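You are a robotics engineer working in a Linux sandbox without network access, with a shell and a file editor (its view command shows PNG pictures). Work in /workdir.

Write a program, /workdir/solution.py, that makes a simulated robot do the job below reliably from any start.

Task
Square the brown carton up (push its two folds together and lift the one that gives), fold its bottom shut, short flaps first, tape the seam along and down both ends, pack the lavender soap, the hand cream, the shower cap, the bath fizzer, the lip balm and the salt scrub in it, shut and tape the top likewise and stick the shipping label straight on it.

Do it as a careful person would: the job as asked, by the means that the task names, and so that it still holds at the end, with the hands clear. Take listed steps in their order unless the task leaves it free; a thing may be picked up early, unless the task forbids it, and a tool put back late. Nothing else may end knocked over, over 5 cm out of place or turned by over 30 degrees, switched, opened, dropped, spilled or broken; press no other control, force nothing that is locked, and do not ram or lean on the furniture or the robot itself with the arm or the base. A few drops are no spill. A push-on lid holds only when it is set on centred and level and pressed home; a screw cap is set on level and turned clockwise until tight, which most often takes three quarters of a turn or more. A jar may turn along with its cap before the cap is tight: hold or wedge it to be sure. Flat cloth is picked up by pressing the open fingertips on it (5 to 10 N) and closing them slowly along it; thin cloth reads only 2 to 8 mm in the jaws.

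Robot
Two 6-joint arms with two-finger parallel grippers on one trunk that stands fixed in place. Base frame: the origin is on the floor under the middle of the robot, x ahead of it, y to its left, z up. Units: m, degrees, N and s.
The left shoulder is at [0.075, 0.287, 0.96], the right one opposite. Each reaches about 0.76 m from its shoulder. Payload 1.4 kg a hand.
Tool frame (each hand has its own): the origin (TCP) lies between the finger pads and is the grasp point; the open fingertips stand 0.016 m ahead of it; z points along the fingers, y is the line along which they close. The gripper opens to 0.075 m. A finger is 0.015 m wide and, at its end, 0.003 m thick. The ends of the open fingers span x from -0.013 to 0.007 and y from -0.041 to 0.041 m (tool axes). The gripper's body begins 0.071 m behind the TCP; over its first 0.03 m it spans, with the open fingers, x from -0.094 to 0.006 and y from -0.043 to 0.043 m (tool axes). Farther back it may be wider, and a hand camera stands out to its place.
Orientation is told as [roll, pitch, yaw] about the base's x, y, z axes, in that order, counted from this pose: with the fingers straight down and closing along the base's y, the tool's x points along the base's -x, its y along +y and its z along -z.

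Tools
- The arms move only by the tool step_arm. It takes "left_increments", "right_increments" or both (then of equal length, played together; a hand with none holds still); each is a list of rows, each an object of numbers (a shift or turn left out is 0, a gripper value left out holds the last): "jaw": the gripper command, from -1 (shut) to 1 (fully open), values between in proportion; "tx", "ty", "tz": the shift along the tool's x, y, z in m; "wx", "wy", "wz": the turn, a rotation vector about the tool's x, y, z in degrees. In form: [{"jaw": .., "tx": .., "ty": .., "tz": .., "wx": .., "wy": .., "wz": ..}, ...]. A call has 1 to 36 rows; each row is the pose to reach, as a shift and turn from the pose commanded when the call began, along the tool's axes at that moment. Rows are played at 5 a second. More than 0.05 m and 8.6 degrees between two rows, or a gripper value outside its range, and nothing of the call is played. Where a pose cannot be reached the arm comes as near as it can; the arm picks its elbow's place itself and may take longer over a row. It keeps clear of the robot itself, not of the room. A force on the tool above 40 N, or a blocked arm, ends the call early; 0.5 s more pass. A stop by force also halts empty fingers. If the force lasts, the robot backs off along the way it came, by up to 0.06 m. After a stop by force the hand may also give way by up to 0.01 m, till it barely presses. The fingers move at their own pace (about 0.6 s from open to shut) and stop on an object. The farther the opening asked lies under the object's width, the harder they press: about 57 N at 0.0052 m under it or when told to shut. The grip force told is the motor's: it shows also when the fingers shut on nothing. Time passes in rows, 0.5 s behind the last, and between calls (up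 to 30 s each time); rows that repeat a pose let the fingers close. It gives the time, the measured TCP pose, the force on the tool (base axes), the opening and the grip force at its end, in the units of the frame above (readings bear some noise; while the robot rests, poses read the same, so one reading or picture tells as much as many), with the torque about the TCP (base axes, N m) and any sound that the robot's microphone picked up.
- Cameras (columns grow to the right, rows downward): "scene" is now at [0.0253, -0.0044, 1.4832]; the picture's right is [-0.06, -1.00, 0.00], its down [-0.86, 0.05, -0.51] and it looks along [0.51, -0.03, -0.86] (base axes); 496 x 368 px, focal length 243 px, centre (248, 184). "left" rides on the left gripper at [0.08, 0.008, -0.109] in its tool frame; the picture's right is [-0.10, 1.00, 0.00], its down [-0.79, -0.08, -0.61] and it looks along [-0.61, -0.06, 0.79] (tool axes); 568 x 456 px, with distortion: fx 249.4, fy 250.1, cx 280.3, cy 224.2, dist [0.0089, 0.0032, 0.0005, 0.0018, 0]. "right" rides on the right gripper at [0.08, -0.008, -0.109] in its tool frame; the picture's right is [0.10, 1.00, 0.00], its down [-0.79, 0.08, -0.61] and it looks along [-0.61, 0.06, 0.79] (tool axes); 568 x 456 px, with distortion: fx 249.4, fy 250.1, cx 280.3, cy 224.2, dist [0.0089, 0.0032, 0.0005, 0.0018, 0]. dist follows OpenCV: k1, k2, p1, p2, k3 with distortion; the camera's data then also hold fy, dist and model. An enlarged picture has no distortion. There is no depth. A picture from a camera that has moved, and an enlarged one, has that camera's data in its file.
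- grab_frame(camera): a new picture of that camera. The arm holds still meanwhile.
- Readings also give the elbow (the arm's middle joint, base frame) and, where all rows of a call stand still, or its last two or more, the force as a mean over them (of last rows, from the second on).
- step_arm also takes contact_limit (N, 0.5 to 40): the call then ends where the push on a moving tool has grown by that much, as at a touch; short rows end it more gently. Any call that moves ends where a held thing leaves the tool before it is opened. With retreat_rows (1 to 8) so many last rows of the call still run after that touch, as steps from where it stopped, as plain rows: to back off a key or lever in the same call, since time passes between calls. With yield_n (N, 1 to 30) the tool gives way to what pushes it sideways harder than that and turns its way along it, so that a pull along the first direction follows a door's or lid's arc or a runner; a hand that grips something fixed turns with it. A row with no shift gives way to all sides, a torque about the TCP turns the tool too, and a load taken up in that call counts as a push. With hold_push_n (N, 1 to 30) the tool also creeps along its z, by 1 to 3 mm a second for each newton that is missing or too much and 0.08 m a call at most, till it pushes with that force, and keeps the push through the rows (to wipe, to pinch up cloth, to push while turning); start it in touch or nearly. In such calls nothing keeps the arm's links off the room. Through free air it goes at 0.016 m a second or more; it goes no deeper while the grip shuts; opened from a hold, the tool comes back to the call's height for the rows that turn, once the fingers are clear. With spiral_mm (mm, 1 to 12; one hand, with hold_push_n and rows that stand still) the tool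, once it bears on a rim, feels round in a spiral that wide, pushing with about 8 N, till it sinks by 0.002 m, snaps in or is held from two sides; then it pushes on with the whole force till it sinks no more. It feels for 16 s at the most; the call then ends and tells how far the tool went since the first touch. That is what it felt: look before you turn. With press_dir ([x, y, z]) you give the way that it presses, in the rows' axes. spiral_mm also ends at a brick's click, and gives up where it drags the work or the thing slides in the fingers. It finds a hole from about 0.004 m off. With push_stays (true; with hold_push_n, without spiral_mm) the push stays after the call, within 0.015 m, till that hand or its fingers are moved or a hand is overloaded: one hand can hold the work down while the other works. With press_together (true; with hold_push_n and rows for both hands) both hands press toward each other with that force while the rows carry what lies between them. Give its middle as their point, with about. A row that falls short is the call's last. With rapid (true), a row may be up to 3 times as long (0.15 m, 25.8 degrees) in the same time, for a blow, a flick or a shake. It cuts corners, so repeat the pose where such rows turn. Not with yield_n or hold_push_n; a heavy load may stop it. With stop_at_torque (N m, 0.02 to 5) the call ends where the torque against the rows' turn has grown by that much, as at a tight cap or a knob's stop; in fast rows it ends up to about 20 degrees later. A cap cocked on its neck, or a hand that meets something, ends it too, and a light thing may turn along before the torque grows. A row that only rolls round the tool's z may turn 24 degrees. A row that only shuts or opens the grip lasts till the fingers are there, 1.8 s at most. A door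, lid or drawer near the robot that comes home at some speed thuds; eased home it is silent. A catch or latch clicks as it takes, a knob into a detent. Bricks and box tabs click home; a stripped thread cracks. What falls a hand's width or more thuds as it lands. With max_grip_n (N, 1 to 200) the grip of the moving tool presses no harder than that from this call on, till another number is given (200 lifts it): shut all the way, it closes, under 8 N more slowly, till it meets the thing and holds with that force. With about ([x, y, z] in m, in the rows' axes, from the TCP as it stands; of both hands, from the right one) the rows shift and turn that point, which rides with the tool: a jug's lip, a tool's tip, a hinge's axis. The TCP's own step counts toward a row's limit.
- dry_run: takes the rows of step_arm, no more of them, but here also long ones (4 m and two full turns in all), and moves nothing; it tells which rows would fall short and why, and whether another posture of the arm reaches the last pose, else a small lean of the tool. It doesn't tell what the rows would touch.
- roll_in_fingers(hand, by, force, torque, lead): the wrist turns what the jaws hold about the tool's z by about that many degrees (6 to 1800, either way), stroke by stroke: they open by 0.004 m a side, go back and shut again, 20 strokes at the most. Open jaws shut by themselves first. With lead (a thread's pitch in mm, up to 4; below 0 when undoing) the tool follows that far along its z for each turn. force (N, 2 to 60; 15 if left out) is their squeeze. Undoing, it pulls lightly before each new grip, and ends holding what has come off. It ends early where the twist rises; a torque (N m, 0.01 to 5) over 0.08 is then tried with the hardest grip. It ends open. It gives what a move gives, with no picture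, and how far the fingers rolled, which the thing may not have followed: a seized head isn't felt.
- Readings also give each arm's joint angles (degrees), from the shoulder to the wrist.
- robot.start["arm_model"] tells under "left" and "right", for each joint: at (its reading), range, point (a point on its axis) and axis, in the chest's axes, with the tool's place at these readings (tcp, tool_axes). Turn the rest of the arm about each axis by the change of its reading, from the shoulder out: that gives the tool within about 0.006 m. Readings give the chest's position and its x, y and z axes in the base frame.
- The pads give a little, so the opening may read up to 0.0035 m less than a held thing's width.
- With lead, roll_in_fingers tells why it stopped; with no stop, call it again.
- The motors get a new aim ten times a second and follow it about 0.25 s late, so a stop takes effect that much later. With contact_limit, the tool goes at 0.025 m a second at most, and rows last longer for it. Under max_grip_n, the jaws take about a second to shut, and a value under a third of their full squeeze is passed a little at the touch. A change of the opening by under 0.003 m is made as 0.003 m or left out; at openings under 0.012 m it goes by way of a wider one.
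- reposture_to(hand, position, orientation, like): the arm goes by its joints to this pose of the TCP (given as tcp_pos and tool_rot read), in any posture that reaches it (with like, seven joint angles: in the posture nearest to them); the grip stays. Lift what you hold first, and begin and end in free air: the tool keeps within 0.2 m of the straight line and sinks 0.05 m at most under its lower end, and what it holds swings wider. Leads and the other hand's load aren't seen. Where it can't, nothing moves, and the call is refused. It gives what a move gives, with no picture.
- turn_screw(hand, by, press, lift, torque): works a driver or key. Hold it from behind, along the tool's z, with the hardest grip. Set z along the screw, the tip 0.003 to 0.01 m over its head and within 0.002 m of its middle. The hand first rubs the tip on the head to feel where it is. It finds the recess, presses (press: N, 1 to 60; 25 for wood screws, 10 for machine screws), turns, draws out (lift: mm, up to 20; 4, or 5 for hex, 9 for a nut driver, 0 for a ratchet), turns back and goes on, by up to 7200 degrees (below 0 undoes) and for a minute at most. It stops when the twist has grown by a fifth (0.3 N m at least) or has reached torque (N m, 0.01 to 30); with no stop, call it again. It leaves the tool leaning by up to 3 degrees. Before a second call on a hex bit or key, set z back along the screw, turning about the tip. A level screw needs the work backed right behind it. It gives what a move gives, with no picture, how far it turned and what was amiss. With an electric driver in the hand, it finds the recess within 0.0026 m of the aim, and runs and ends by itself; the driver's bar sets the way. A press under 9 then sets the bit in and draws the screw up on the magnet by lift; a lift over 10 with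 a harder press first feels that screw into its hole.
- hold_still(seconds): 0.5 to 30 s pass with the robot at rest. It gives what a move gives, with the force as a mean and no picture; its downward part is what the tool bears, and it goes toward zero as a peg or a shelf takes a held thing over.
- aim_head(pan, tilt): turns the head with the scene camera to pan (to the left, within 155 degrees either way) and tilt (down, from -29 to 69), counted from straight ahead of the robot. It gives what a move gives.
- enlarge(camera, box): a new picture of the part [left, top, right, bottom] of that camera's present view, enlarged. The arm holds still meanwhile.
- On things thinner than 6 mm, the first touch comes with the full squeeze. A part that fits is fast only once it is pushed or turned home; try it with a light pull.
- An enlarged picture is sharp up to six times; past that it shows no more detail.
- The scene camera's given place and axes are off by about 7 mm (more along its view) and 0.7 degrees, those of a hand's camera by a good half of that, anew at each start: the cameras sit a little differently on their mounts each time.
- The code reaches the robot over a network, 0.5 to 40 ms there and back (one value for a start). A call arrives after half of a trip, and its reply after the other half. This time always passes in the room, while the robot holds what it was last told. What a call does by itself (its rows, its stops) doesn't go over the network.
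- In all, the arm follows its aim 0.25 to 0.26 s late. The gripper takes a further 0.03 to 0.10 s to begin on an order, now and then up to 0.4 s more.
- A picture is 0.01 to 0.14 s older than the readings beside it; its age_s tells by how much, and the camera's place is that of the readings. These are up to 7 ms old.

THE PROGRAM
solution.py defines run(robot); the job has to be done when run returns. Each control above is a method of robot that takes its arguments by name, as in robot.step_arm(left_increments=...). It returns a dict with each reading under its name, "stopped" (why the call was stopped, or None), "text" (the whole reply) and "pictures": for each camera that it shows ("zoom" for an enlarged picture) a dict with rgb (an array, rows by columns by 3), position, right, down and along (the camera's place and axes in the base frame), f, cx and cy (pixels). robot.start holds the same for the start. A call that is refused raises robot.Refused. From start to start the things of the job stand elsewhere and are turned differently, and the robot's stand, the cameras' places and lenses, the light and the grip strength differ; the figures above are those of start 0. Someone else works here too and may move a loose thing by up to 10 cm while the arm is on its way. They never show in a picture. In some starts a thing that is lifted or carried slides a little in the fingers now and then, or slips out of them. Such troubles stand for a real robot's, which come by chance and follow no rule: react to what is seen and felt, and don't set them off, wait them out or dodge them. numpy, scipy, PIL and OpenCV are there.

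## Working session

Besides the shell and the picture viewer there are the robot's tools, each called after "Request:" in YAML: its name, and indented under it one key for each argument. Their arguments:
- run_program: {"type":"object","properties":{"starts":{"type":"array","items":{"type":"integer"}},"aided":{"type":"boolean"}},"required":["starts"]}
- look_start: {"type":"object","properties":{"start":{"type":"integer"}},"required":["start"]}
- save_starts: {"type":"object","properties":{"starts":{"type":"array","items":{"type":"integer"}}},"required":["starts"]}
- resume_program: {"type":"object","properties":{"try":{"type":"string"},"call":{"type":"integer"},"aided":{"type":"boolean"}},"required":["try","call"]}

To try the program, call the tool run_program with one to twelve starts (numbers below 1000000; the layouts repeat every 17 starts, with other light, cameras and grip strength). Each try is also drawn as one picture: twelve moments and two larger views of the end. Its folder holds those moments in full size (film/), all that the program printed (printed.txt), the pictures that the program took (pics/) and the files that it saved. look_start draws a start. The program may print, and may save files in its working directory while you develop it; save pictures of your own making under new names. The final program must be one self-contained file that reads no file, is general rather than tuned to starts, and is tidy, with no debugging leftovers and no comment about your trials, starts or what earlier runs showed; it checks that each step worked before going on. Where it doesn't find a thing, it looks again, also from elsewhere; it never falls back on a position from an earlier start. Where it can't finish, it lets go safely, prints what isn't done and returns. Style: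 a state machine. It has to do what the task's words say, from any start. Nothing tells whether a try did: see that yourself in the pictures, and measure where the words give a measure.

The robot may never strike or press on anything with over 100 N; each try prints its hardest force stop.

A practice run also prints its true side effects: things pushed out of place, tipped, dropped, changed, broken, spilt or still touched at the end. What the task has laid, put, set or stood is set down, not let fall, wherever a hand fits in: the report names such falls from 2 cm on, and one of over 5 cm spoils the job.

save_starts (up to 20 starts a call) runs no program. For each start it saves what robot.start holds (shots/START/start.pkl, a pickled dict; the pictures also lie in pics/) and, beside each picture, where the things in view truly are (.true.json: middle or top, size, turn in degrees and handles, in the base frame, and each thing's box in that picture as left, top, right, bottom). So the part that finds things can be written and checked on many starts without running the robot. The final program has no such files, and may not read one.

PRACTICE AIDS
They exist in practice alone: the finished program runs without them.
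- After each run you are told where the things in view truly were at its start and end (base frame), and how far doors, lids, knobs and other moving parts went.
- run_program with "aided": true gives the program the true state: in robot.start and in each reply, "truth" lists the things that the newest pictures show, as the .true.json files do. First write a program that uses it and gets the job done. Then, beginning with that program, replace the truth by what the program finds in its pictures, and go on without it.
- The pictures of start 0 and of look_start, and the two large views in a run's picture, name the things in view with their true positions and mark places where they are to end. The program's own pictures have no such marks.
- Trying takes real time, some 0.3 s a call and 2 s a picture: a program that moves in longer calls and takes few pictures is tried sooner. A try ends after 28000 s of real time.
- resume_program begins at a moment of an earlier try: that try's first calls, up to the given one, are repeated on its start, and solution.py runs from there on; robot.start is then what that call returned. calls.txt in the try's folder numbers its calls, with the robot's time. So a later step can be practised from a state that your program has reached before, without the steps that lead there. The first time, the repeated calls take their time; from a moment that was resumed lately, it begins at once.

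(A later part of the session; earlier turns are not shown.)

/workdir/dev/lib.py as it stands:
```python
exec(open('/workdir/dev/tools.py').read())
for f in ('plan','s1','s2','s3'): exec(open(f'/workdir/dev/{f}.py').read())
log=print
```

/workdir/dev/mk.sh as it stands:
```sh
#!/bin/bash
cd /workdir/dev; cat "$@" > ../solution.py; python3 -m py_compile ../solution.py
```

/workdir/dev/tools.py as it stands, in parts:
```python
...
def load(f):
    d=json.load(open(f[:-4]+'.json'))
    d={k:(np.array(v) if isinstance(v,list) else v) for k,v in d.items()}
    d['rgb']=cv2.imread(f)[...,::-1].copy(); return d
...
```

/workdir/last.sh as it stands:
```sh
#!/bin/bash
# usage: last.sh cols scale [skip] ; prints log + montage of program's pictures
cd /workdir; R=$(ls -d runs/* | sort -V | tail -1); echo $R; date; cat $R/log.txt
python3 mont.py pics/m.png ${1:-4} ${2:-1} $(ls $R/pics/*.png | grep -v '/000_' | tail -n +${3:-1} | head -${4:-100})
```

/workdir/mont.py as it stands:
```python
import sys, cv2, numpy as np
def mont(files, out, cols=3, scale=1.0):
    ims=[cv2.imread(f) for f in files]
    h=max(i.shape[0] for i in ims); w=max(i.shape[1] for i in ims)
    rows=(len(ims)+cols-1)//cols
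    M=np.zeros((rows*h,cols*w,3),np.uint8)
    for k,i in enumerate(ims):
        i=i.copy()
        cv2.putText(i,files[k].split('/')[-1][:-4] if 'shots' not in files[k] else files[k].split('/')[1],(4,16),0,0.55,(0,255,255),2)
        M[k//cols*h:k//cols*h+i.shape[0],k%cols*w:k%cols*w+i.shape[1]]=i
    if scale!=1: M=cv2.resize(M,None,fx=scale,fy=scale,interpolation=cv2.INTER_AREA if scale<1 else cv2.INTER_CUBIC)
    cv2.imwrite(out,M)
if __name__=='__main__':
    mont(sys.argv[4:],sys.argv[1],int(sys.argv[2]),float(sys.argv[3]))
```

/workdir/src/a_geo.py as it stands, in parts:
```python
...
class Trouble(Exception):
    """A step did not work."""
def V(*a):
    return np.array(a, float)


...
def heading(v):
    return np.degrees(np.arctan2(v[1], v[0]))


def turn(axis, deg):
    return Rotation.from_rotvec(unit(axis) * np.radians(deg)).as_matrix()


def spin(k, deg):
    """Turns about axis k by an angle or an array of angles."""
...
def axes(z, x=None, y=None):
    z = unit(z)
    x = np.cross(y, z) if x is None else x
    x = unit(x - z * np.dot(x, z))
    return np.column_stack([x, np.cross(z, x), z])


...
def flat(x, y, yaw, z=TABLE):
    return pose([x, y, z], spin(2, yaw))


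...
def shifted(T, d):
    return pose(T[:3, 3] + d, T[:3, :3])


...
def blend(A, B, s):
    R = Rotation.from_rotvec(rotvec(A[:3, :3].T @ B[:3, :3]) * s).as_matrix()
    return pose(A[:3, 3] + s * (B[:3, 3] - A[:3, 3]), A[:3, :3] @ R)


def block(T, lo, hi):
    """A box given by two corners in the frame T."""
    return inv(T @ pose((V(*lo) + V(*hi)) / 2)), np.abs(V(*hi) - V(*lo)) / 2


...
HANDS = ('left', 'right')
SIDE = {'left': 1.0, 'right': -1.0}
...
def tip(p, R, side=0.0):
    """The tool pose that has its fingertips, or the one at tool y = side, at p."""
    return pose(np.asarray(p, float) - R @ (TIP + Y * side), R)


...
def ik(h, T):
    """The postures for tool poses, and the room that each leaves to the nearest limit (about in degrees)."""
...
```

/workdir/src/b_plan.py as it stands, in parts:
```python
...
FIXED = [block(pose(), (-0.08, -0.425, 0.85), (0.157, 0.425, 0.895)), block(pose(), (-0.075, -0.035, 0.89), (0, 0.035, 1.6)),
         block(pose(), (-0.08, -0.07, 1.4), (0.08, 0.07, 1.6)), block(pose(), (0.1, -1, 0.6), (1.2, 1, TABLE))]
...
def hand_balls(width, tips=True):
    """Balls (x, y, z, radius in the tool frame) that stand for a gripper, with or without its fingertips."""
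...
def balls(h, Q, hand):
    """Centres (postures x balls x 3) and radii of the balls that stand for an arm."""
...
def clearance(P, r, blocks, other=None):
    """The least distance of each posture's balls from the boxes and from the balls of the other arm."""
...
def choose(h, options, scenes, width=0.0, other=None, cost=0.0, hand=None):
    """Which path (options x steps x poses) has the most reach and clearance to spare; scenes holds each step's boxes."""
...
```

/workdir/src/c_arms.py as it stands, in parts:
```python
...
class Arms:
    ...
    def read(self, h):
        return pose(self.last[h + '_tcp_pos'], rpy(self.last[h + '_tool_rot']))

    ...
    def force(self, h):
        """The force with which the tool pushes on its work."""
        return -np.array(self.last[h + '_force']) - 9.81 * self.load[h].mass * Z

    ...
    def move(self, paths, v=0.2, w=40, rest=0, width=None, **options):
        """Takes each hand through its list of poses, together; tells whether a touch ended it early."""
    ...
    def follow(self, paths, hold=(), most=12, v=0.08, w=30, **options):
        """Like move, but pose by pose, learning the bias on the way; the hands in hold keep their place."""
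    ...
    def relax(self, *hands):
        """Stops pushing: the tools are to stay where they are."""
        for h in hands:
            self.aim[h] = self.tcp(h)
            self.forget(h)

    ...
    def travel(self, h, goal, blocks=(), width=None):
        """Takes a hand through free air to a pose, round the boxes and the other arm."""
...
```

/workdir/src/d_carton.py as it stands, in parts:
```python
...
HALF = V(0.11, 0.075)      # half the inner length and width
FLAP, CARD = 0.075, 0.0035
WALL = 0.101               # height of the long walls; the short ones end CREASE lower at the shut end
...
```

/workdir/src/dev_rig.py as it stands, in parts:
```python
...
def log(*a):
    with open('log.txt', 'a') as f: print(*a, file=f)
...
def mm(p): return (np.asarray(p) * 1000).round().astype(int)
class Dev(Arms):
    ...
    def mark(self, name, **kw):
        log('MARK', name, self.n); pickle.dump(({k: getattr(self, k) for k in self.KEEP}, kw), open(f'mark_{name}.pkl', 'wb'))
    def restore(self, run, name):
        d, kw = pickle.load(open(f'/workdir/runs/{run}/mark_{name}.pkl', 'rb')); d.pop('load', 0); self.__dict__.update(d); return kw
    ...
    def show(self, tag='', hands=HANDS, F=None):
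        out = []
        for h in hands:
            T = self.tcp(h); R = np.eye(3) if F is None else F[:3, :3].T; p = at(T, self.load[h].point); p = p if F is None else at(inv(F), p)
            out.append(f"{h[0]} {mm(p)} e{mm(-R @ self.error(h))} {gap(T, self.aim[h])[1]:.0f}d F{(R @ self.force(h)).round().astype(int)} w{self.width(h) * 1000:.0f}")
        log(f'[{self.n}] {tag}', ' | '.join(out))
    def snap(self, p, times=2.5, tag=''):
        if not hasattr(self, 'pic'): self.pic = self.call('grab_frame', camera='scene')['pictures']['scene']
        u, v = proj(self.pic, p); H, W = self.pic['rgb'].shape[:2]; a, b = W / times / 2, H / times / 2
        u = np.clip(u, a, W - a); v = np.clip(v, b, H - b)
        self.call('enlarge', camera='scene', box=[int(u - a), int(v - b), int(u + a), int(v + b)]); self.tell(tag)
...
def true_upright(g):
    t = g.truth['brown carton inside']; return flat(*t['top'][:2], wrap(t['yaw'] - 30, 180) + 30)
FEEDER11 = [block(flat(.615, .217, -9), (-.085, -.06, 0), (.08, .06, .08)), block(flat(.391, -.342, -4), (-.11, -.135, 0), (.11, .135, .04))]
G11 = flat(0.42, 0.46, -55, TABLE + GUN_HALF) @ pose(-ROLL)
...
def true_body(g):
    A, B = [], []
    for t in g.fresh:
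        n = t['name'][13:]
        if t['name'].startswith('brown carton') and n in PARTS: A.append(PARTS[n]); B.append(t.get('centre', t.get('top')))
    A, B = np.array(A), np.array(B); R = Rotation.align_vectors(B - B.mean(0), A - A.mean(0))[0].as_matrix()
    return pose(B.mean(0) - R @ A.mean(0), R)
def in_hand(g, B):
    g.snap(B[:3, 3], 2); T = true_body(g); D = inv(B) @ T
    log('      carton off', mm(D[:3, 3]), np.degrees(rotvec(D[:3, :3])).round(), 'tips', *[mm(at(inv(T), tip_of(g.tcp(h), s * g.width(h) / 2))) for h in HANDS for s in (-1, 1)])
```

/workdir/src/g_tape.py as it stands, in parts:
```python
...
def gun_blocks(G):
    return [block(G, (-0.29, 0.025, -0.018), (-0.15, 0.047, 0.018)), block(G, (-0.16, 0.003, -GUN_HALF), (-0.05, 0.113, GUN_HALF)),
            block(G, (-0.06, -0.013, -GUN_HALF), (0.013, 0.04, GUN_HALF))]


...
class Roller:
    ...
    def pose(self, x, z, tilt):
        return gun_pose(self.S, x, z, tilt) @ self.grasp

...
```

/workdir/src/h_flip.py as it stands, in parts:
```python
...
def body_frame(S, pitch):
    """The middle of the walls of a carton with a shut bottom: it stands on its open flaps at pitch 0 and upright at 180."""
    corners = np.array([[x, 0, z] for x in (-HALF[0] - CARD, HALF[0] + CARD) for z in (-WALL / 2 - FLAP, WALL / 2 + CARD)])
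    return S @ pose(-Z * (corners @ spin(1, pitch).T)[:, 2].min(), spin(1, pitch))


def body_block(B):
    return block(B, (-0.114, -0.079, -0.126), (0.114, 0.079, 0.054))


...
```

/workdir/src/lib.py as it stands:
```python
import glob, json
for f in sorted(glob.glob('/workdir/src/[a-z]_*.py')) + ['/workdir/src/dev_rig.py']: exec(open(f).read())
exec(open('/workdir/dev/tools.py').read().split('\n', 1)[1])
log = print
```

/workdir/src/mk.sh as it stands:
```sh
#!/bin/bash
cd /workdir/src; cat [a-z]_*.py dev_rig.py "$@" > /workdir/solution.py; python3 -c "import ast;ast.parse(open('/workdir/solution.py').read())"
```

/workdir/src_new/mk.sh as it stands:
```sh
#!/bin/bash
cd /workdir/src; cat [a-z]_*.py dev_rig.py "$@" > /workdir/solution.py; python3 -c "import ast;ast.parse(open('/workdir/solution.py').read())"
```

```bash
cd /workdir; python3 -c "
import pickle,numpy as np
L=pickle.load(open('dev/layouts.pkl','rb'))
print(type(L), len(L))
k=list(L)[0] if isinstance(L,dict) else 0
print({n:{a:b for a,b in t.items() if a in ('centre','size','yaw','top')} for n,t in L[k].items() if not n.startswith('brown carton ')})
for s,T in L.items():
    o=[]
    for n in T:
        t=T[n]
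        if any(w in n for w in ('tray','feeder','gun','label','card')) or n=='brown carton':
            c=t.get('centre',t.get('top')); o.append('%s(%.2f,%.2f,%.0f)'%(n.split()[-1][:5],c[0],c[1],t.get('yaw',0)))
    print(s,' '.join(sorted(o)))
"; cat dev/s2.py; cat dev/s1.py
```

```text
<class 'dict'> 17
{'lavender soap': {'centre': [0.606, -0.259, 0.758], 'size': [0.075, 0.048, 0.028], 'yaw': 125.0}, 'hand cream': {'centre': [0.526, -0.292, 0.759], 'size': [0.1, 0.032, 0.03], 'yaw': 119.0}, 'shower cap': {'centre': [0.464, -0.354, 0.757], 'size': [0.06, 0.045, 0.026], 'yaw': 125.0}, 'bath fizzer': {'centre': [0.403, -0.256, 0.762], 'size': [0.042, 0.042, 0.036], 'yaw': 119.0}, 'lip balm': {'centre': [0.471, -0.204, 0.754], 'size': [0.04, 0.04, 0.02], 'yaw': 122.0}, 'salt scrub': {'centre': [0.547, -0.172, 0.762], 'size': [0.048, 0.048, 0.036], 'yaw': 122.0}, 'gift tray': {'centre': [0.507, -0.262, 0.745], 'size': [0.22, 0.27, 0.011], 'yaw': 122.0}, 'shipping label': {'centre': [0.653, 0.327, 0.815], 'size': [0.076, 0.114, 0.0], 'yaw': -89.0}}
0 label(0.65,0.33,-89) tray(0.51,-0.26,122)
1 label(0.65,0.30,-96) tray(0.47,-0.30,-96)
2 gun(0.39,0.59,5) label(0.59,0.42,-98)
3 label(0.54,0.33,-82) tray(0.35,-0.21,-171)
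4 label(0.54,0.19,-80) tray(0.35,-0.33,-90)
5 label(0.64,0.31,-78)
6 label(0.64,0.23,-69) tray(0.44,-0.38,22)
7 label(0.65,0.27,-93) tray(0.45,-0.27,131)
8 carto(0.40,0.10,-68) gun(0.41,0.46,10) label(0.60,0.30,-93) tray(0.43,-0.31,87)
9 gun(0.39,0.48,-11) label(0.54,0.27,-98) tray(0.37,-0.28,-110)
10 label(0.60,0.25,-94) tray(0.43,-0.31,71)
11 label(0.59,0.22,-99) tray(0.39,-0.34,-4)
12 label(0.64,0.33,-99) tray(0.41,-0.26,-23)
13 label(0.59,0.37,-93)
14 label(0.64,0.35,-94)
15 carto(0.29,0.23,-90) label(0.49,0.35,-90)
16 label(0.64,0.27,-85) tray(0.47,-0.33,37)

def tube(M): return [block(M, (-0.128, -0.13, -0.08), (0.128, 0.13, 0.08))]
def stand_up(g, M, th, S):
    """M: middle of the lying tube; S: frame on the table under the standing carton, x along the seam."""
    t = np.radians(th); h = 'right'
    W = M @ pose([0, -0.075 * np.cos(t), 0.075 * np.sin(t) + 0.00175])
    def G(depth, slope=0, up=0): return pose([-0.1255, -0.02, up], turn(Y, slope)) @ tip([depth, 0, 0], turn(Z, 10) @ axes(X, x=-Y))
    travel(g, 'left', PARK['left'], tube(M))
    travel(g, h, W @ G(-0.03, 42, 0.008), tube(M), jaw=0.5)
    check(h, [W @ G(0.022, 42, 0.008)], width=0.056)
    g.go(None, W @ G(0.022, 42, 0.008), v=0.08, rest=1); g.show('in', [h]); snap(g, M[:3, 3])
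    for w, up in ((0.04, 0.014), (0.025, 0.025), (0, 0.045)):
        g.go(None, W @ G(0.022, 42, up), v=0.03, jaws={h: w / 0.0375 - 1}, rest=2); g.show('grip', [h]); snap(g, M[:3, 3])
    E = S @ pose([0, -0.075 * np.sin(t) - 0.00175, 0.1255], np.column_stack([-Z, X, -Y]))
    A = W @ G(0.022, 42) @ inv(G(0.022)); way = []
    for s in np.linspace(0, 1, 7):
        U = blend(A, E, s)
        low = at(U, [[x, y, z] for x in (-0.126, 0.126) for y in (-0.11, 0.14) for z in (0, -0.155)])[:, 2].min()
        way.append(shifted(U, Z * (TABLE + 0.03 - low)) @ G(0.022))
    check(h, way)
    g.go(None, way[:3], v=0.1, w=35); snap(g, M[:3, 3])
    g.go(None, way[3:], v=0.12, w=35); snap(g, S[:3, 3] + Z * 0.12)
    g.go(None, E @ G(0.022), v=0.04, rest=1); g.show('down', [h]); snap(g, S[:3, 3] + Z * 0.12)
    g.grip(h, 0.03)
    g.go(None, E @ G(-0.02), v=0.08)
    travel(g, h, PARK[h], [block(S, (-0.13, -0.085, 0), (0.13, 0.085, 0.252))]); snap(g, S[:3, 3] + Z * 0.12)

def tip(p, R, side=0.0):
    """Tool pose whose fingertip (or the one at tool y = side) is at p."""
    return pose(np.asarray(p, float) - R @ V(0, side, 0.016), R)
def tip_of(T, side=0.0): return at(T, [0, side, 0.016])
def carton_frame(g):
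    t = g.truth['brown carton']; c = t['centre']
    return pose([c[0], c[1], TABLE], turn(Z, t['yaw'] + 90))
def touch(g, h, d, dist, limit=4):
    r = g.go(**{h: shifted(g.cmd[h], np.asarray(d) * dist)}, v=0.02, contact_limit=limit)
    return bool(r['stopped'])
def park(g):
    g.call('aim_head', pan=0, tilt=55)
    g.swing(PARK['left'], PARK['right'])
def drag(g, C, D):
    spots = {'left': V(0, 0.08, 0.008), 'right': V(0, -0.13, 0.012)}
    def hands(F, up): return [tip(at(F, spots[h]) + Z * up, F[:3, :3] @ turn(X, -30 * SIDE[h]) @ turn(Y, -10) @ R0) for h in HANDS]
    g.swing(*hands(C, 0.12), jaws={h: -1 for h in HANDS})
    g.go(*hands(C, 0.012))
    drop = {}
    for h, T in zip(HANDS, hands(C, 0)):
        touch(g, h, -Z, 0.025, 3); drop[h] = g.tcp(h)[:3, 3] - T[:3, 3]
    g.show('pressed')
    pull = [unit(b[:3, 3] - a[:3, 3] + 1e-9) for a, b in zip(hands(C, 0), hands(D, 0))]
    way = [[loaded(h, shifted(T, drop[h]), 3 * d - 6 * Z) for h, T, d in zip(HANDS, hands(blend(C, D, s), 0), pull)] for s in np.linspace(0, 1, 5)]
    both(g, way, v=0.06, w=15, rest=1); g.show('dragged')
    g.go(*[shifted(T, drop[h]) for h, T in zip(HANDS, hands(D, 0.004))], v=0.03)
    g.go(*hands(D, 0.08))
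def lean(C, deg): return axes(turn(C[:3, 0], deg) @ -Z, x=-C[:3, 0])
def corner(th):
    t = np.radians(th)
    return V(0, -0.11 - 0.15 * np.cos(t), 0.0035 + 0.15 * np.sin(t))
def square(g, C, shift, F0=30):
    ex, ey = C[:3, 0], C[:3, 1]
    def L(y, z): return tip(at(C, [0, y, z]), lean(C, -35))
    def Rt(y, z, deg=5): return tip(at(C, [0, y, z]), lean(C, deg))
    def where(h): return at(inv(C), tip_of(g.tcp(h)))
    g.go(L(0.128, 0.07), Rt(-0.28, 0.07), jaws={'left': -1, 'right': -1})
    g.go(L(0.128, 0.012), Rt(-0.28, 0.012), v=0.1)
    z0 = {}
    for h in HANDS:
        touch(g, h, -Z, 0.025); z0[h] = where(h)[2]
    log('table', z0)
    zl, zr = z0['left'] + 0.0015, z0['right'] + 0.004
    cl, cr = zl, zr
    g.go(L(0.125, cl + 0.006), Rt(-0.277, cr + 0.006), v=0.05)
    for k in range(3):
        g.go(L(0.125 - 0.004 * k, cl), Rt(-0.277 + 0.004 * k, cr), v=0.05)
        cl += 0.7 * (zl - where('left')[2]); cr += 0.7 * (zr - where('right')[2])
    g.go(L(0.108, cl), Rt(-0.26, cr), v=0.03, rest=1); log('in', where('left'), where('right'), g.force('left'), g.force('right'))
    def stage(th, F, part=0, up=0, back=0):
        y = shift * part; t = np.radians(th)
        under = np.interp(th, [10, 50, 105, 135], [0.005, 0.012, 0.012, 0.026])
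        p = corner(th) + turn(X, min(-12, 90 - th)) @ V(0, -np.interp(th, [0, 60], [0.002, 0.006]), -under)
        A = tip(at(C, [0, 0.11 + y + up * 0.4 + back, cl + up]), lean(C, -35 - 25 * part)); B = Rt(p[1] + y, p[2] + cr - 0.004)
        return loaded('left', A, -ey * F - Z * F * 0.05), loaded('right', B, ey * F - Z * np.interp(th, [5, 90, 135], [0, 3, 4]))
    for seq in (((2, F0),), ((5, F0), (9, F0 * 0.9), (15, 20)), ((25, 14), (40, 10), (55, 7), (70, 6, 0, 0.002), (85, 5, 0, 0.012)), ((92, 5, 0.5, 0.015), (100, 4, 1, 0.015)), ((110, 4, 1, 0.015, 0.003), (118, 3, 1, 0.015, 0.006)), ((126, 2, 1, 0.015, 0.015), (136, 1, 1, 0.015, 0.03))):
        both(g, [stage(*s) for s in seq], v=0.06, rest=1); log(seq[-1], where('left'), where('right'), g.force('left'), g.force('right'))
        snap(g, at(C, [0, -0.03, 0.06]))
    g.go(None, [stage(t, 0, 1)[1] for t in (122, 110, 97, 85, 70)], v=0.08)
    g.go(shifted(g.cmd['left'], ey * 0.02 + Z * 0.08), shifted(g.cmd['right'], -ey * 0.04)); snap(g, at(C, [0, -0.03, 0.06]))
def fork(C, th, W=0.045, deg=22):
    t, l = np.radians(max(th, 90 - deg)), np.radians(deg)
    dy = W * np.cos(l) - 0.0035 / np.sin(t) + (W * np.sin(l) - 0.0035) / np.tan(t)
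    return tip(at(C, corner(th) + V(0, dy, 0.0035)), lean(C, deg), W / 2)
def overbend(g, C, th0):
    ey = C[:3, 1]; A = tip(at(C, [0, 0.115, 0.008]), lean(C, -40))
    F = fork(C, th0)
    g.go(shifted(A, ey * 0.02 + Z * 0.02), shifted(F, Z * 0.03 - ey * 0.015), jaws={'right': 0.045 / 0.0375 - 1})
    g.go([shifted(A, ey * 0.01), A], [shifted(F, Z * 0.003 - ey * 0.012), F], v=0.06); snap(g, at(C, [0, -0.03, 0.06]))
    def stage(th, H, N): return loaded('right', fork(C, th), ey * H - Z * N)
    g.go(None, [stage(t, 4, np.interp(t, [70, 100], [1, 7])) for t in np.linspace(th0 + 8, 104, 5)], v=0.08, rest=1); g.show('104'); snap(g, at(C, [0, -0.03, 0.06]))
    g.go([shifted(A, ey * 0.05 + Z * 0.03), shifted(A, ey * 0.12 + Z * 0.13)], v=0.12)
    g.go(None, [stage(t, 0, 7) for t in (112, 120, 128, 135)], v=0.06, rest=1); g.show('135'); snap(g, at(C, [0, -0.03, 0.06]))
    g.go(None, [stage(t, 0, n) for t, n in ((125, 3), (112, 3), (100, 2), (90, 0), (80, -6), (72, -12))], v=0.06); g.show('80')
    g.go(None, shifted(g.cmd['right'], Z * 0.04 - ey * 0.06)); snap(g, at(C, [0, -0.03, 0.06]))
def true_base(g):
    M = true_middle(g); th = np.radians(180 - g.truth['brown carton back wall']['now'])
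    p = at(M, [0, 0.075 * np.cos(th), 0]); p[2] = TABLE
    return pose(p, M[:3, :3]), np.degrees(th)
def true_frame(g):
    i = g.truth['brown carton inside']; C = pose([*i['top'][:2], TABLE], turn(Z, i['yaw'] + 90))
    return shifted(C, C[:3, 0] * 0.0445)
def true_middle(g):
    seen = {t['name'][13:]: t for t in g.fresh if t['name'].startswith('brown carton')}
    w = seen['back wall']; ex = -np.array(w['axis']); ex *= np.sign(ex[0]); th = np.radians(180 - w['now'])
    R = axes(Z, x=ex)
    return pose(np.array(w['centre']) + R @ V(0, 0.075 * np.cos(th), -0.075 * np.sin(th) - 0.00175), R)
def clasp(M, phase, off=0.0, force=0.0, slope=33):
    """Both tools with their open fingertips on the end walls of a carton whose middle is the frame M."""
    out = []
    for h in HANDS:
        s = SIDE[h]
        R = M[:3, :3] @ turn(Y, phase) @ axes([0, -s * np.cos(np.radians(slope)), -np.sin(np.radians(slope))], x=Z)
        T = tip(at(M, [0, s * (0.1155 + off), 0]), R)
        out.append(loaded(h, T, -s * force * M[:3, 1]) if force else T)
    return out
def both(g, way, **kw): return g.go([w[0] for w in way], [w[1] for w in way], **kw)
def quarter(g, A, B, sense=1, F=8):
    p0, p1 = (-55, 35)[::sense]
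    g.swing(*clasp(shifted(A, Z * 0.08), p0, 0.05), jaws={h: 0.6 for h in HANDS})
    both(g, [clasp(A, p0, 0.035), clasp(A, p0, 0.012)], v=0.1)
    off = -0.004
    for k in range(5):
        both(g, [clasp(A, p0, off, F)], v=0.03, rest=2)
        got = (g.force('left') - g.force('right')) @ A[:3, 1] / 2; log('off', off, got, np.linalg.norm(tip_of(g.tcp('left')) - tip_of(g.tcp('right'))))
        if got > F - 1.5: break
        off -= np.clip((F - got) * 0.0005, 0.002, 0.005)
    g.show('clasp'); snap(g, A[:3, 3])
    way = []
    for s in np.linspace(0, 1, 10):
        M = blend(A, B, s); M[2, 3] = TABLE + 0.17
        way.append(clasp(M, p0 + (p1 - p0) * s, off, F))
    both(g, way, v=0.1, w=30, rest=1); g.show('turned'); snap(g, B[:3, 3])
    both(g, [clasp(B, p1, off, F)], v=0.04, rest=1); g.show('down'); snap(g, B[:3, 3])
    both(g, [clasp(B, p1, off), clasp(B, p1, 0.04)], v=0.05); snap(g, B[:3, 3])
```

```bash
cd /workdir; cat > dev/k12.py <<'E'
exec(open('/workdir/src/lib.py').read())
def clasp2(B,h,roll,lean):
    R=axes(-SIDE[h]*Y,x=Z); R=turn(Y,roll)@R@spin(1,lean)
    return B@tip(SIDE[h]*Y*(HALF[1]+CARD)-0.01*Z,R)@pose(-0.007*np.clip(lean/10,-1,1)*X)
def best(h,way,leans,blocks=[]):
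    sh=np.linspace(0,1,len(way))
    keys=[(r,a,b) for r in range(0,360,10) for a in leans for b in leans]
    O=np.array([[clasp2(B,h,r,a+(b-a)*s) for B,s in zip(way,sh)] for r,a,b in keys])
    Q,room=ik(h,O); room=room.min(1); sw=np.abs(np.diff(Q,axis=1)).max((1,2))
    hand=hand_balls(.05,False)
    ok=np.argsort(-room)[:60]
    cl=np.min([clearance(*balls(h,Q[ok,k],hand),FIXED+blocks+[body_block(way[k])]) for k in range(len(way))],0)
    sc=np.minimum(room[ok]/15,cl/.01); i=sc.argmax()
    return '%s r%2.0f c%3.0f s%2.0f'%(str(keys[ok[i]]).ljust(16),room[ok[i]],cl[i]*1000,sw[ok[i]])
for x,y in ((.37,0),(.41,0),(.44,0),(.41,.04)):
  for yaw in (0,15,33):
    S=flat(x,y,yaw); out=[]
    for p0 in (0,90):
        way=[body_frame(S,p0+90*s) for s in np.linspace(0,1,6)]
        out.append(best('left',way,(-12,0,12))); out.append(best('right',way,(-12,0,12) if yaw==0 else (-30,-12,12,30,50)))
    print(x,y,yaw,' | '.join(out))
E
python3 dev/k12.py
```

```text
0.37 0 0 (130, 12, 12)    r 7 c 15 s33 | (130, 12, 12)    r 7 c 15 s33 | (40, 12, 12)     r 7 c  5 s29 | (40, 12, 12)     r 7 c  5 s29
0.37 0 15 (160, 12, 12)    r10 c 15 s25 | (290, -30, -30)  r19 c 13 s41 | (70, 12, 12)     r10 c 15 s25 | (200, -30, -30)  r20 c  9 s38
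0.37 0 33 (150, 12, 12)    r-12 c  3 s29 | (270, -30, -30)  r 2 c 13 s94 | (60, 12, 12)     r-21 c  1 s20 | (180, -30, -30)  r 1 c 13 s95
0.41 0 0 (130, 12, 12)    r 7 c 15 s30 | (130, 12, 12)    r 7 c 15 s30 | (40, 12, 12)     r 7 c  5 s27 | (40, 12, 12)     r 7 c  5 s27
0.41 0 15 (150, 12, 12)    r11 c 15 s23 | (280, -30, -30)  r13 c 13 s40 | (60, 12, 12)     r10 c 15 s21 | (200, -30, -30)  r14 c  9 s37
0.41 0 33 (150, 12, 12)    r-3 c  8 s23 | (270, -30, -30)  r-15 c 13 s98 | (60, 12, 12)     r-10 c  4 s20 | (180, -30, -30)  r-18 c 12 s99
0.44 0 0 (120, 12, 12)    r 8 c 15 s29 | (120, 12, 12)    r 8 c 15 s29 | (40, 12, 12)     r 7 c  5 s26 | (40, 12, 12)     r 7 c  5 s26
0.44 0 15 (150, 12, 12)    r11 c 15 s21 | (280, -30, -30)  r14 c 13 s39 | (60, 12, 12)     r10 c 15 s21 | (190, -30, -30)  r16 c 13 s38
0.44 0 33 (150, 12, 12)    r 2 c 15 s20 | (270, -30, -30)  r-25 c  4 s101 | (60, 12, 12)     r-3 c 15 s20 | (180, -30, -30)  r-19 c  0 s102
0.41 0.04 0 (320, -12, -12)  r10 c 19 s29 | (130, 12, 12)    r 9 c 15 s25 | (40, 12, 12)     r 9 c  5 s34 | (40, 12, 12)     r 9 c  5 s22
0.41 0.04 15 (140, 12, 12)    r 7 c 15 s29 | (290, -30, -30)  r17 c 13 s34 | (60, 12, 12)     r 6 c 15 s22 | (200, -30, -30)  r20 c  9 s32
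0.41 0.04 33 (160, 12, 12)    r-6 c 15 s23 | (90, 30, 30)     r-8 c  5 s66 | (60, 12, 12)     r-9 c  3 s21 | (0, 30, 30)      r-7 c  5 s65
```

```bash
cd /workdir; cat > src/h_flip.py <<'E'


SQUEEZE = 13


def body_frame(S, pitch):
    """The middle of the walls of a carton with a shut bottom: it stands on its open flaps at pitch 0 and upright at 180."""
    corners = np.array([[x, 0, z] for x in (-HALF[0] - CARD, HALF[0] + CARD) for z in (-WALL / 2 - FLAP, WALL / 2 + CARD)])
    return S @ pose(-Z * (corners @ spin(1, pitch).T)[:, 2].min(), spin(1, pitch))


def body_block(B):
    return block(B, (-0.114, -0.079, -0.126), (0.114, 0.079, 0.054))


def clasp(B, h, roll, lean):
    """A tool with both its open fingertips on a long wall."""
    R = spin(1, roll) @ axes(-SIDE[h] * Y, x=Z) @ spin(1, lean)
    return B @ tip(SIDE[h] * (HALF[1] + CARD) * Y - 0.01 * Z, R) @ pose(-0.007 * np.sign(lean) * X)


def carry(g, start, goal, pitch, tilt, blocks):
    """Both hands take the carton by its long walls and slide it to the goal, or tip it back by tilt and set it down there.

    Fingertips grip only where they stand nearly square on the wall. The left ones do so for tipping; the right ones are a pivot."""
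    shares = np.linspace(0, 1, 10 if tilt else 4)
    way = [body_frame(blend(start, goal, s), pitch + tilt * s) for s in shares]
    if tilt:
        way, shares = [way[0], *(shifted(B, 0.012 * Z) for B in way), way[-1]], np.r_[0, shares, 1]
    grips = {}
    for h in HANDS:
        leans = (-12, 12) if tilt and h == 'left' else (-30, -22, -12, 12, 22, 35, 50)
        keys = [(roll, a, b) for roll in range(0, 360, 10) for a in leans for b in leans if a * b > 0]
        options = np.array([[clasp(B, h, roll, a + (b - a) * s) for B, s in zip(way, shares)] for roll, a, b in keys])
        swing = np.abs(np.diff(ik(h, options)[0], axis=1)).max((1, 2))
        upright = np.abs(options[:, 0, 2, 1]) * (tilt == 0)
        grips[h] = options[choose(h, options, [blocks + [body_block(B)] for B in way], 0.05, cost=swing / 100 + upright / 2)]

    def press(k, off, force, v):
        for h in HANDS:
            g.push[h] = -SIDE[h] * force * way[k][:3, 1]
        g.move({h: shifted(grips[h][k], way[k][:3, 1] * SIDE[h] * off) for h in HANDS}, v=v, w=15)
        g.show(k, F=way[k])  # dev
        return (g.force('right') - g.force('left')) @ way[k][:3, 1] / 2

    for h in HANDS:
        g.travel(h, shifted(grips[h][0], way[0][:3, 1] * SIDE[h] * 0.03), blocks + [body_block(way[0])], width=0.05)
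    g.follow({h: [shifted(grips[h][0], way[0][:3, 1] * SIDE[h] * off) for off in (0.015, 0.005)] for h in HANDS}, v=0.05)
    depth = next((d for d in (0, 0.004, 0.008, 0.012) if press(0, -d, SQUEEZE, 0.025) > 0.75 * SQUEEZE), None)
    held = depth is not None
    for k in range(1, len(way)):
        held = held and press(k, -depth, SQUEEZE, 0.05) > 0.4 * SQUEEZE
        if k % 3 == 1: in_hand(g, way[k])  # dev
    g.relax(*HANDS)
    g.move({h: shifted(g.aim[h], way[-1][:3, 1] * SIDE[h] * 0.035) for h in HANDS}, v=0.04)
    if not held:
        raise Trouble('the carton has slipped from between the hands')
E
cat > src/x1.py <<'E'
def trial(g):
    g.restore('051_start11','taped'); blocks=FEEDER11+gun_blocks(G11)
    def where():
        g.snap(V(.4,0,.86),2); T=true_body(g); S=flat(*T[:2,3],heading(T[:3,1])-90); log('S',mm(S[:3,3]),heading(S[:3,0]),T[2,3],T[:3,2]); return S
    S=where(); A=flat(.41,0,14)
    carry(g,S,A,0,0,blocks); S=where()
    carry(g,S,A,0,90,blocks); S=where(); g.mark('side')
    carry(g,S,A,90,90,blocks); g.snap(V(.4,0,.86),2); S=true_upright(g); log(mm(S[:3,3]),heading(S[:3,0])); g.mark('upright')
    for t in g.fresh: log(t)
E
src/mk.sh x1.py
```

```text
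(no output)
```

Request:
resume_program:
  try: "051_start11"
  call: 284
  aided: true

```text
start 11: the program ran to its end; ended at 444 s after 57 calls; force stops 0; side effects: none; picture: runs/058_start11/film.png
truly, at the start (base frame, m): lavender soap middle [0.336, -0.424, 0.758], turned -1.0 degrees; brown carton inside top [0.382, 0.14, 0.818], turned -79.0 degrees; hand cream middle [0.356, -0.34, 0.759], turned -7.0 degrees; shower cap middle [0.342, -0.254, 0.757], turned -1.0 degrees; bath fizzer middle [0.457, -0.262, 0.762], turned -7.0 degrees; lip balm middle [0.459, -0.347, 0.754], turned -4.0 degrees; salt scrub middle [0.441, -0.428, 0.762], turned -4.0 degrees; shipping label middle [0.589, 0.221, 0.815], turned -99.0 degrees; brown carton front bottom flap middle [0.339, 0.132, 0.742], turned to 0.0 degrees (shut 90.0, open 0.0); brown carton back bottom flap middle [0.367, -0.015, 0.751], turned to 0.0 degrees (shut 90.0, open 0.0); brown carton left bottom flap middle [0.336, 0.167, 0.748], turned to 0.0 degrees (shut 90.0, open 0.0); brown carton right bottom flap middle [0.377, -0.049, 0.744], turned to -0.0 degrees (shut 90.0, open 0.0); gift tray middle [0.391, -0.342, 0.745], turned -4.0 degrees; brown carton back wall middle [0.454, 0.001, 0.751], turned to 178.0 degrees (shut 90.0, open 0.0); brown carton left wall middle [0.419, 0.183, 0.748], turned to 2.0 degrees (shut 90.0, open 0.0); brown carton right wall middle [0.461, -0.034, 0.744], turned to 2.0 degrees (shut 90.0, open 0.0)
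truly, at the end (base frame, m): brown carton middle [0.402, 0.075, 0.792], turned 12.0 degrees; lavender soap middle [0.336, -0.424, 0.758], turned -1.0 degrees; brown carton inside top [0.418, 0.0, 0.748], turned 12.0 degrees; hand cream middle [0.356, -0.34, 0.759], turned -7.0 degrees; shower cap middle [0.342, -0.254, 0.757], turned -1.0 degrees; bath fizzer middle [0.457, -0.262, 0.762], turned -7.0 degrees; lip balm middle [0.459, -0.347, 0.754], turned -4.0 degrees; shipping label middle [0.589, 0.221, 0.815], turned -99.0 degrees; brown carton back wall middle [0.44, -0.074, 0.792], turned to 92.2 degrees (shut 90.0, open 0.0); brown carton back top flap middle [0.44, -0.074, 0.881], turned to 0.7 degrees (shut 90.0, open 0.0); brown carton front top flap middle [0.402, 0.074, 0.881], turned to 1.0 degrees (shut 90.0, open 0.0); brown carton front bottom flap middle [0.41, 0.037, 0.742], turned to 90.2 degrees (shut 90.0, open 0.0); brown carton back bottom flap middle [0.432, -0.037, 0.742], turned to 90.2 degrees (shut 90.0, open 0.0); brown carton right bottom flap middle [0.494, 0.015, 0.746], turned to 89.9 degrees (shut 90.0, open 0.0); brown carton left bottom flap middle [0.349, -0.014, 0.746], turned to 89.9 degrees (shut 90.0, open 0.0); brown carton right wall middle [0.531, 0.024, 0.792], turned to 87.8 degrees (shut 90.0, open 0.0)
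truly, parts that move: brown carton front bottom flap turns from 90 (shut) to 0 (open) degrees: 0 at the start, 0 to 90.3 on the way, 90.2 at the end; brown carton back bottom flap turns from 90 (shut) to 0 (open) degrees: 0 at the start, 0 to 90.3 on the way, 90.2 at the end; brown carton left bottom flap turns from 90 (shut) to 0 (open) degrees: 0 at the start, 0 to 90 on the way, 89.9 at the end; brown carton right bottom flap turns from 90 (shut) to 0 (open) degrees: -0 at the start, -0 to 90 on the way, 89.9 at the end; brown carton back wall turns from 90 (shut) to 0 (open) degrees: 178 at the start, 92.2 to 178 on the way, 92.2 at the end; brown carton left wall turns from 90 (shut) to 0 (open) degrees: 2 at the start, 2 to 87.8 on the way, 87.8 at the end; brown carton right wall turns from 90 (shut) to 0 (open) degrees: 2 at the start, 2 to 87.8 on the way, 87.8 at the end; brown carton front top flap turns from 90 (shut) to 0 (open) degrees: 1.3 at the start, 1 to 1.3 on the way, 1 at the end
```

```bash
cd /workdir; ./last.sh 4 0.7
```

```text
runs/058_start11
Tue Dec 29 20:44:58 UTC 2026
       [340  75 866]y-142t90 fT=1 lw=88 red tape gun [399 488 769] y-55 t0 z[740 798]
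S [386  14 740] 37.39505143718091 0.8668532719974039 [0.0033 0.0149 0.9999]
   choose left 513 room 15 clear 10 apart 9000
   choose right 825 room 15 clear 13 apart 9000
[291] 0 l [ -5  82 -12] e[-7  6 -8] 3d F[  2 -19   0] w50 | r [ -1 -80  -8] e[ 2 -5 -4] 2d F[ 0 17  0] w50
[292] 1 l [ -3  81 -10] e[-6  4 -6] 3d F[  3 -18  -1] w50 | r [ -1 -80 -12] e[ 2 -5 -8] 3d F[-2 19  1] w50
       [364  73 867]y-150t90 bB=90 bw=92 fB=90 fT=1 lB=90 lw=88 rB=90
      carton off [ 4 -6  1] [ 0. -0. -0.] tips [-31  87  -2] [ 15  87 -21] [-25 -74 -26] [ 17 -73   0]
[294] 2 l [-2 79 -9] e[-4  2 -5] 3d F[  2 -20  -1] w50 | r [  0 -80 -13] e[ 3 -5 -8] 3d F[-2 19  2] w50
[295] 3 l [-1 78 -7] e[-3  1 -3] 2d F[  2 -19   0] w50 | r [  0 -80 -10] e[ 3 -5 -6] 3d F[-3 19  3] w50
       [404  76 866]y-166t90 bB=90 bw=92 fB=90 fT=1 lB=90 rB=90 rw=88
S [421   1 740] 13.760060714914047 0.8661133882795873 [-0.0009  0.0036  1.    ]
   choose left 31 room 10 clear 15 apart 9000
   choose right 700 room 13 clear 13 apart 9000
[302] 0 l [-2 79 -5] e[ 1  2 -1] 1d F[  3 -18  -2] w50 | r [ -2 -78  -9] e[ 4 -3  0] 2d F[-2 16  0] w50
[303] 1 l [-1 80 -8] e[ 2  3 -4] 1d F[ -2 -16   3] w50 | r [  0 -78 -13] e[ 6 -3 -4] 3d F[-1 16  2] w50
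       [408  75 876]y-165t90 bB=90 bw=92 fB=90 fT=1 lB=90 rB=90 rw=88
      carton off [ 4 -3 -2] [0. 0. 0.] tips [-27  82 -19] [17 82  6] [ -9 -76 -35] [  0 -75  14]
[305] 2 l [-1 81 -9] e[ 3  4 -5] 2d F[  1 -15   3] w50 | r [  2 -78 -14] e[ 8 -3 -5] 3d F[-2 16  2] w50
[306] 3 l [-1 81 -9] e[ 3  4 -5] 2d F[  1 -16   2] w50 | r [  3 -78 -14] e[ 9 -3 -5] 3d F[-3 15  2] w50
[307] 4 l [ 0 80 -8] e[ 4  3 -4] 2d F[  0 -16   2] w50 | r [  3 -79 -14] e[ 9 -4 -5] 3d F[-2 15  2] w50
       [405  74 918]y-164t92 bB=90 bT=1 bw=92 fB=90 fT=1 rB=90 rw=88
      carton off [ 5 -3  1] [1. 1. 1.] tips [-24  82 -23] [19 83  2] [ -7 -76 -38] [  2 -76  11]
[309] 5 l [-1 80 -6] e[ 3  3 -2] 2d F[  2 -15   1] w50 | r [  4 -79 -12] e[10 -4 -3] 3d F[-1 15  2] w50
[310] 6 l [-2 79 -4] e[2 2 0] 1d F[  1 -16   2] w50 | r [  2 -79 -10] e[ 8 -4 -1] 2d F[-1 16  0] w50
[311] 7 l [-1 79 -4] e[2 2 0] 1d F[  1 -17   2] w50 | r [  4 -78 -12] e[10 -3 -3] 3d F[ 1 15  3] w50
       [404  75 919]y-161t93 bB=90 bT=1 bw=92 fB=90 fT=1 rB=90 rw=88
      carton off [ 0 -3  7] [2. 1. 1.] tips [-21  81 -27] [23 82 -2] [ -1 -76 -41] [  7 -75   8]
[313] 8 l [-2 79 -4] e[1 2 0] 1d F[  1 -16   3] w50 | r [  4 -79 -10] e[10 -4 -1] 2d F[ 1 14  4] w50
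[314] 9 l [-4 78 -4] e[0 1 0] 1d F[  1 -17   1] w50 | r [  3 -79 -10] e[ 9 -4 -1] 3d F[ 1 16  3] w50
[315] 10 l [-4 78 -3] e[0 1 1] 1d F[  1 -16   2] w50 | r [  4 -79  -9] e[10 -4  0] 3d F[ 0 14  3] w50
       [405  74 873]y-70t92 bB=90 bT=1 bw=92 fB=90 fT=1 lB=90 lw=88 rB=90
      carton off [-8 -3 11] [2. 0. 1.] tips [-15  81 -29] [28 81 -4] [  6 -77 -42] [ 14 -76   7]
[317] 11 l [-4 79 -3] e[-1  2  1] 1d F[  1 -17   2] w50 | r [  3 -79  -9] e[ 9 -4  0] 3d F[ 1 16  1] w50
       [404  77 854]y-77t92 bB=90 bT=1 bw=92 fB=90 fT=1 lB=90 rB=90 rw=88
S [421   2 740] 12.773276773539932 0.8534794547928104 [ 0.9752  0.2211 -0.0006]
MARK side 319
   choose left 13 room 10 clear 15 apart 9000
   choose right 500 room 15 clear 5 apart 9000
[324] 0 l [ -8  78 -14] e[-2  1 -1] 0d F[  1 -18   1] w50 | r [ -1 -79  -9] e[ 1 -4  7] 2d F[ 1 19  0] w50
[325] 1 l [  0  79 -13] e[6 2 1] 2d F[ -4 -16   1] w50 | r [  3 -79 -10] e[ 5 -4  6] 3d F[-2 16 -1] w50
       [406  75 859]y-54t91 bB=90 bT=1 bw=92 fB=90 fT=1 lB=90 rB=90 rw=88
      carton off [ 6 -2  3] [-1.  1.  1.] tips [  8  82 -35] [-17  82   8] [ 21 -76 -23] [-26 -76  -5]
[327] 2 l [  0  80 -12] e[6 3 1] 1d F[ -4 -16   0] w50 | r [  4 -79  -9] e[ 6 -4  7] 3d F[-3 16 -2] w50
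[328] 3 l [  0  80 -10] e[6 3 4] 2d F[ -2 -16   1] w50 | r [  4 -79  -7] e[ 6 -4  9] 3d F[-2 14 -1] w50
[329] 4 l [  0  80 -10] e[5 3 3] 2d F[  0 -16   3] w50 | r [  3 -79  -6] e[ 5 -4  9] 3d F[-2 16  1] w50
       [401  74 875]y10t93 bB=90 bT=1 bw=92 fB=90 fT=1 lB=90 rB=90
      carton off [ 1 -2  5] [-2.  1.  1.] tips [ 12  83 -33] [-13  82  10] [ 24 -76 -23] [-23 -77  -6]
[331] 5 l [ -4  79 -10] e[2 2 4] 2d F[ -2 -17   2] w50 | r [  1 -79  -6] e[ 3 -4 10] 3d F[-1 16  0] w50
[332] 6 l [ -5  78 -10] e[1 1 3] 1d F[ -1 -16   2] w50 | r [  1 -80  -5] e[ 3 -5 10] 3d F[-2 15  1] w50
[333] 7 l [ -6  78 -11] e[0 1 3] 1d F[ -2 -17   2] w50 | r [  0 -79  -4] e[ 2 -4 12] 3d F[-3 16  0] w50
       [402  74 861]y11t94 bB=90 bT=1 bw=92 fB=90 fT=1 lB=90 rB=90
      carton off [-7 -2  2] [-3.  1.  1.] tips [ 16  81 -30] [-9 81 13] [ 29 -77 -18] [-18 -77  -1]
[335] 8 l [ -6  78 -11] e[0 1 3] 1d F[ -1 -16   1] w50 | r [ -1 -80  -5] e[ 1 -5 11] 3d F[-3 16  1] w50
[336] 9 l [ -7  77 -11] e[-1  0  2] 1d F[ -1 -16   2] w50 | r [ -1 -80  -4] e[ 1 -5 11] 2d F[-4 16  2] w50
[337] 10 l [ -8  77 -13] e[-2  0  1] 1d F[ -2 -16   2] w50 | r [ -2 -80  -5] e[ 0 -5 11] 3d F[-6 15  1] w50
       [404  74 815]y12t93 bB=90 bT=1 bw=92 fB=90 fT=1 lB=90 rB=90
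      carton off [-11  -4  -6] [-3. -0.  1.] tips [ 18  81 -25] [-7 80 19] [ 30 -76 -11] [-17 -76   5]
[339] 11 l [ -6  77 -13] e[0 0 1] 1d F[  0 -17   1] w50 | r [ -1 -80  -6] e[ 1 -5 10] 2d F[-4 15  0] w50
       [402  75 792]y12t90 bB=90 bT=1 bw=92 fB=90 fT=1 lB=90 rB=90
[418   0 740] 12.0
MARK upright 341
{'name': 'brown carton', 'centre': [0.402, 0.075, 0.792], 'size': [0.22, 0.101, 0.004], 'yaw': 12.0, 'tilt': 90, 'foot_top_z': [0.742, 0.843]}
{'name': 'lavender soap', 'centre': [0.336, -0.424, 0.758], 'size': [0.075, 0.048, 0.028], 'yaw': -1.0, 'tilt': 0, 'foot_top_z': [0.744, 0.772]}
{'name': 'brown carton inside', 'top': [0.418, 0.0, 0.748], 'size': [0.208, 0.138], 'yaw': 12.0}
{'name': 'hand cream', 'centre': [0.356, -0.34, 0.759], 'size': [0.1, 0.032, 0.03], 'yaw': -7.0, 'tilt': 0, 'foot_top_z': [0.744, 0.774]}
{'name': 'shower cap', 'centre': [0.342, -0.254, 0.757], 'size': [0.06, 0.045, 0.026], 'yaw': -1.0, 'tilt': 0, 'foot_top_z': [0.744, 0.77]}
{'name': 'bath fizzer', 'centre': [0.457, -0.262, 0.762], 'size': [0.042, 0.042, 0.036], 'yaw': -7.0, 'tilt': 0, 'foot_top_z': [0.744, 0.78]}
{'name': 'lip balm', 'centre': [0.459, -0.347, 0.754], 'size': [0.04, 0.04, 0.02], 'yaw': -4.0, 'tilt': 0, 'foot_top_z': [0.744, 0.764]}
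{'name': 'salt scrub', 'centre': [0.441, -0.428, 0.762], 'size': [0.048, 0.048, 0.036], 'yaw': -4.0, 'tilt': 0, 'foot_top_z': [0.744, 0.78]}
{'name': 'shipping label', 'centre': [0.589, 0.221, 0.815], 'size': [0.076, 0.114, 0.0], 'yaw': -99.0, 'tilt': 0, 'foot_top_z': [0.814, 0.816]}
{'name': 'brown carton back wall', 'centre': [0.44, -0.074, 0.792], 'moves': 'turns', 'axis': [0.0, 0.0, -1.0], 'pivot': [0.547, -0.049, 0.792], 'now': 92.2, 'shut_open': [90.0, 0.0]}
{'name': 'brown carton back top flap', 'centre': [0.44, -0.074, 0.881], 'handles': [[0.44, -0.073, 0.911]], 'moves': 'turns', 'axis': [-0.98, -0.21, 0.0], 'pivot': [0.44, -0.074, 0.843], 'now': 0.7, 'shut_open': [90.0, 0.0]}
{'name': 'brown carton front top flap', 'centre': [0.402, 0.074, 0.881], 'handles': [[0.402, 0.074, 0.911]], 'moves': 'turns', 'axis': [0.98, 0.21, 0.0], 'pivot': [0.402, 0.075, 0.843], 'now': 1.0, 'shut_open': [90.0, 0.0]}
{'name': 'brown carton front bottom flap', 'centre': [0.41, 0.037, 0.742], 'handles': [[0.382, 0.001, 0.742]], 'moves': 'turns', 'axis': [-0.98, -0.21, 0.0], 'pivot': [0.402, 0.075, 0.742], 'now': 90.2, 'shut_open': [90.0, 0.0]}
{'name': 'brown carton back bottom flap', 'centre': [0.432, -0.037, 0.742], 'handles': [[0.461, 0.0, 0.742]], 'moves': 'turns', 'axis': [0.98, 0.21, 0.0], 'pivot': [0.44, -0.074, 0.742], 'now': 90.2, 'shut_open': [90.0, 0.0]}
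{'name': 'brown carton right bottom flap', 'centre': [0.494, 0.015, 0.746], 'handles': [[0.459, 0.03, 0.745]], 'moves': 'turns', 'axis': [-0.25, 0.97, 0.0], 'pivot': [0.53, 0.024, 0.746], 'now': 89.9, 'shut_open': [90.0, 0.0]}
{'name': 'brown carton left bottom flap', 'centre': [0.349, -0.014, 0.746], 'handles': [[0.384, -0.03, 0.745]], 'moves': 'turns', 'axis': [0.25, -0.97, 0.0], 'pivot': [0.312, -0.024, 0.746], 'now': 89.9, 'shut_open': [90.0, 0.0]}
```

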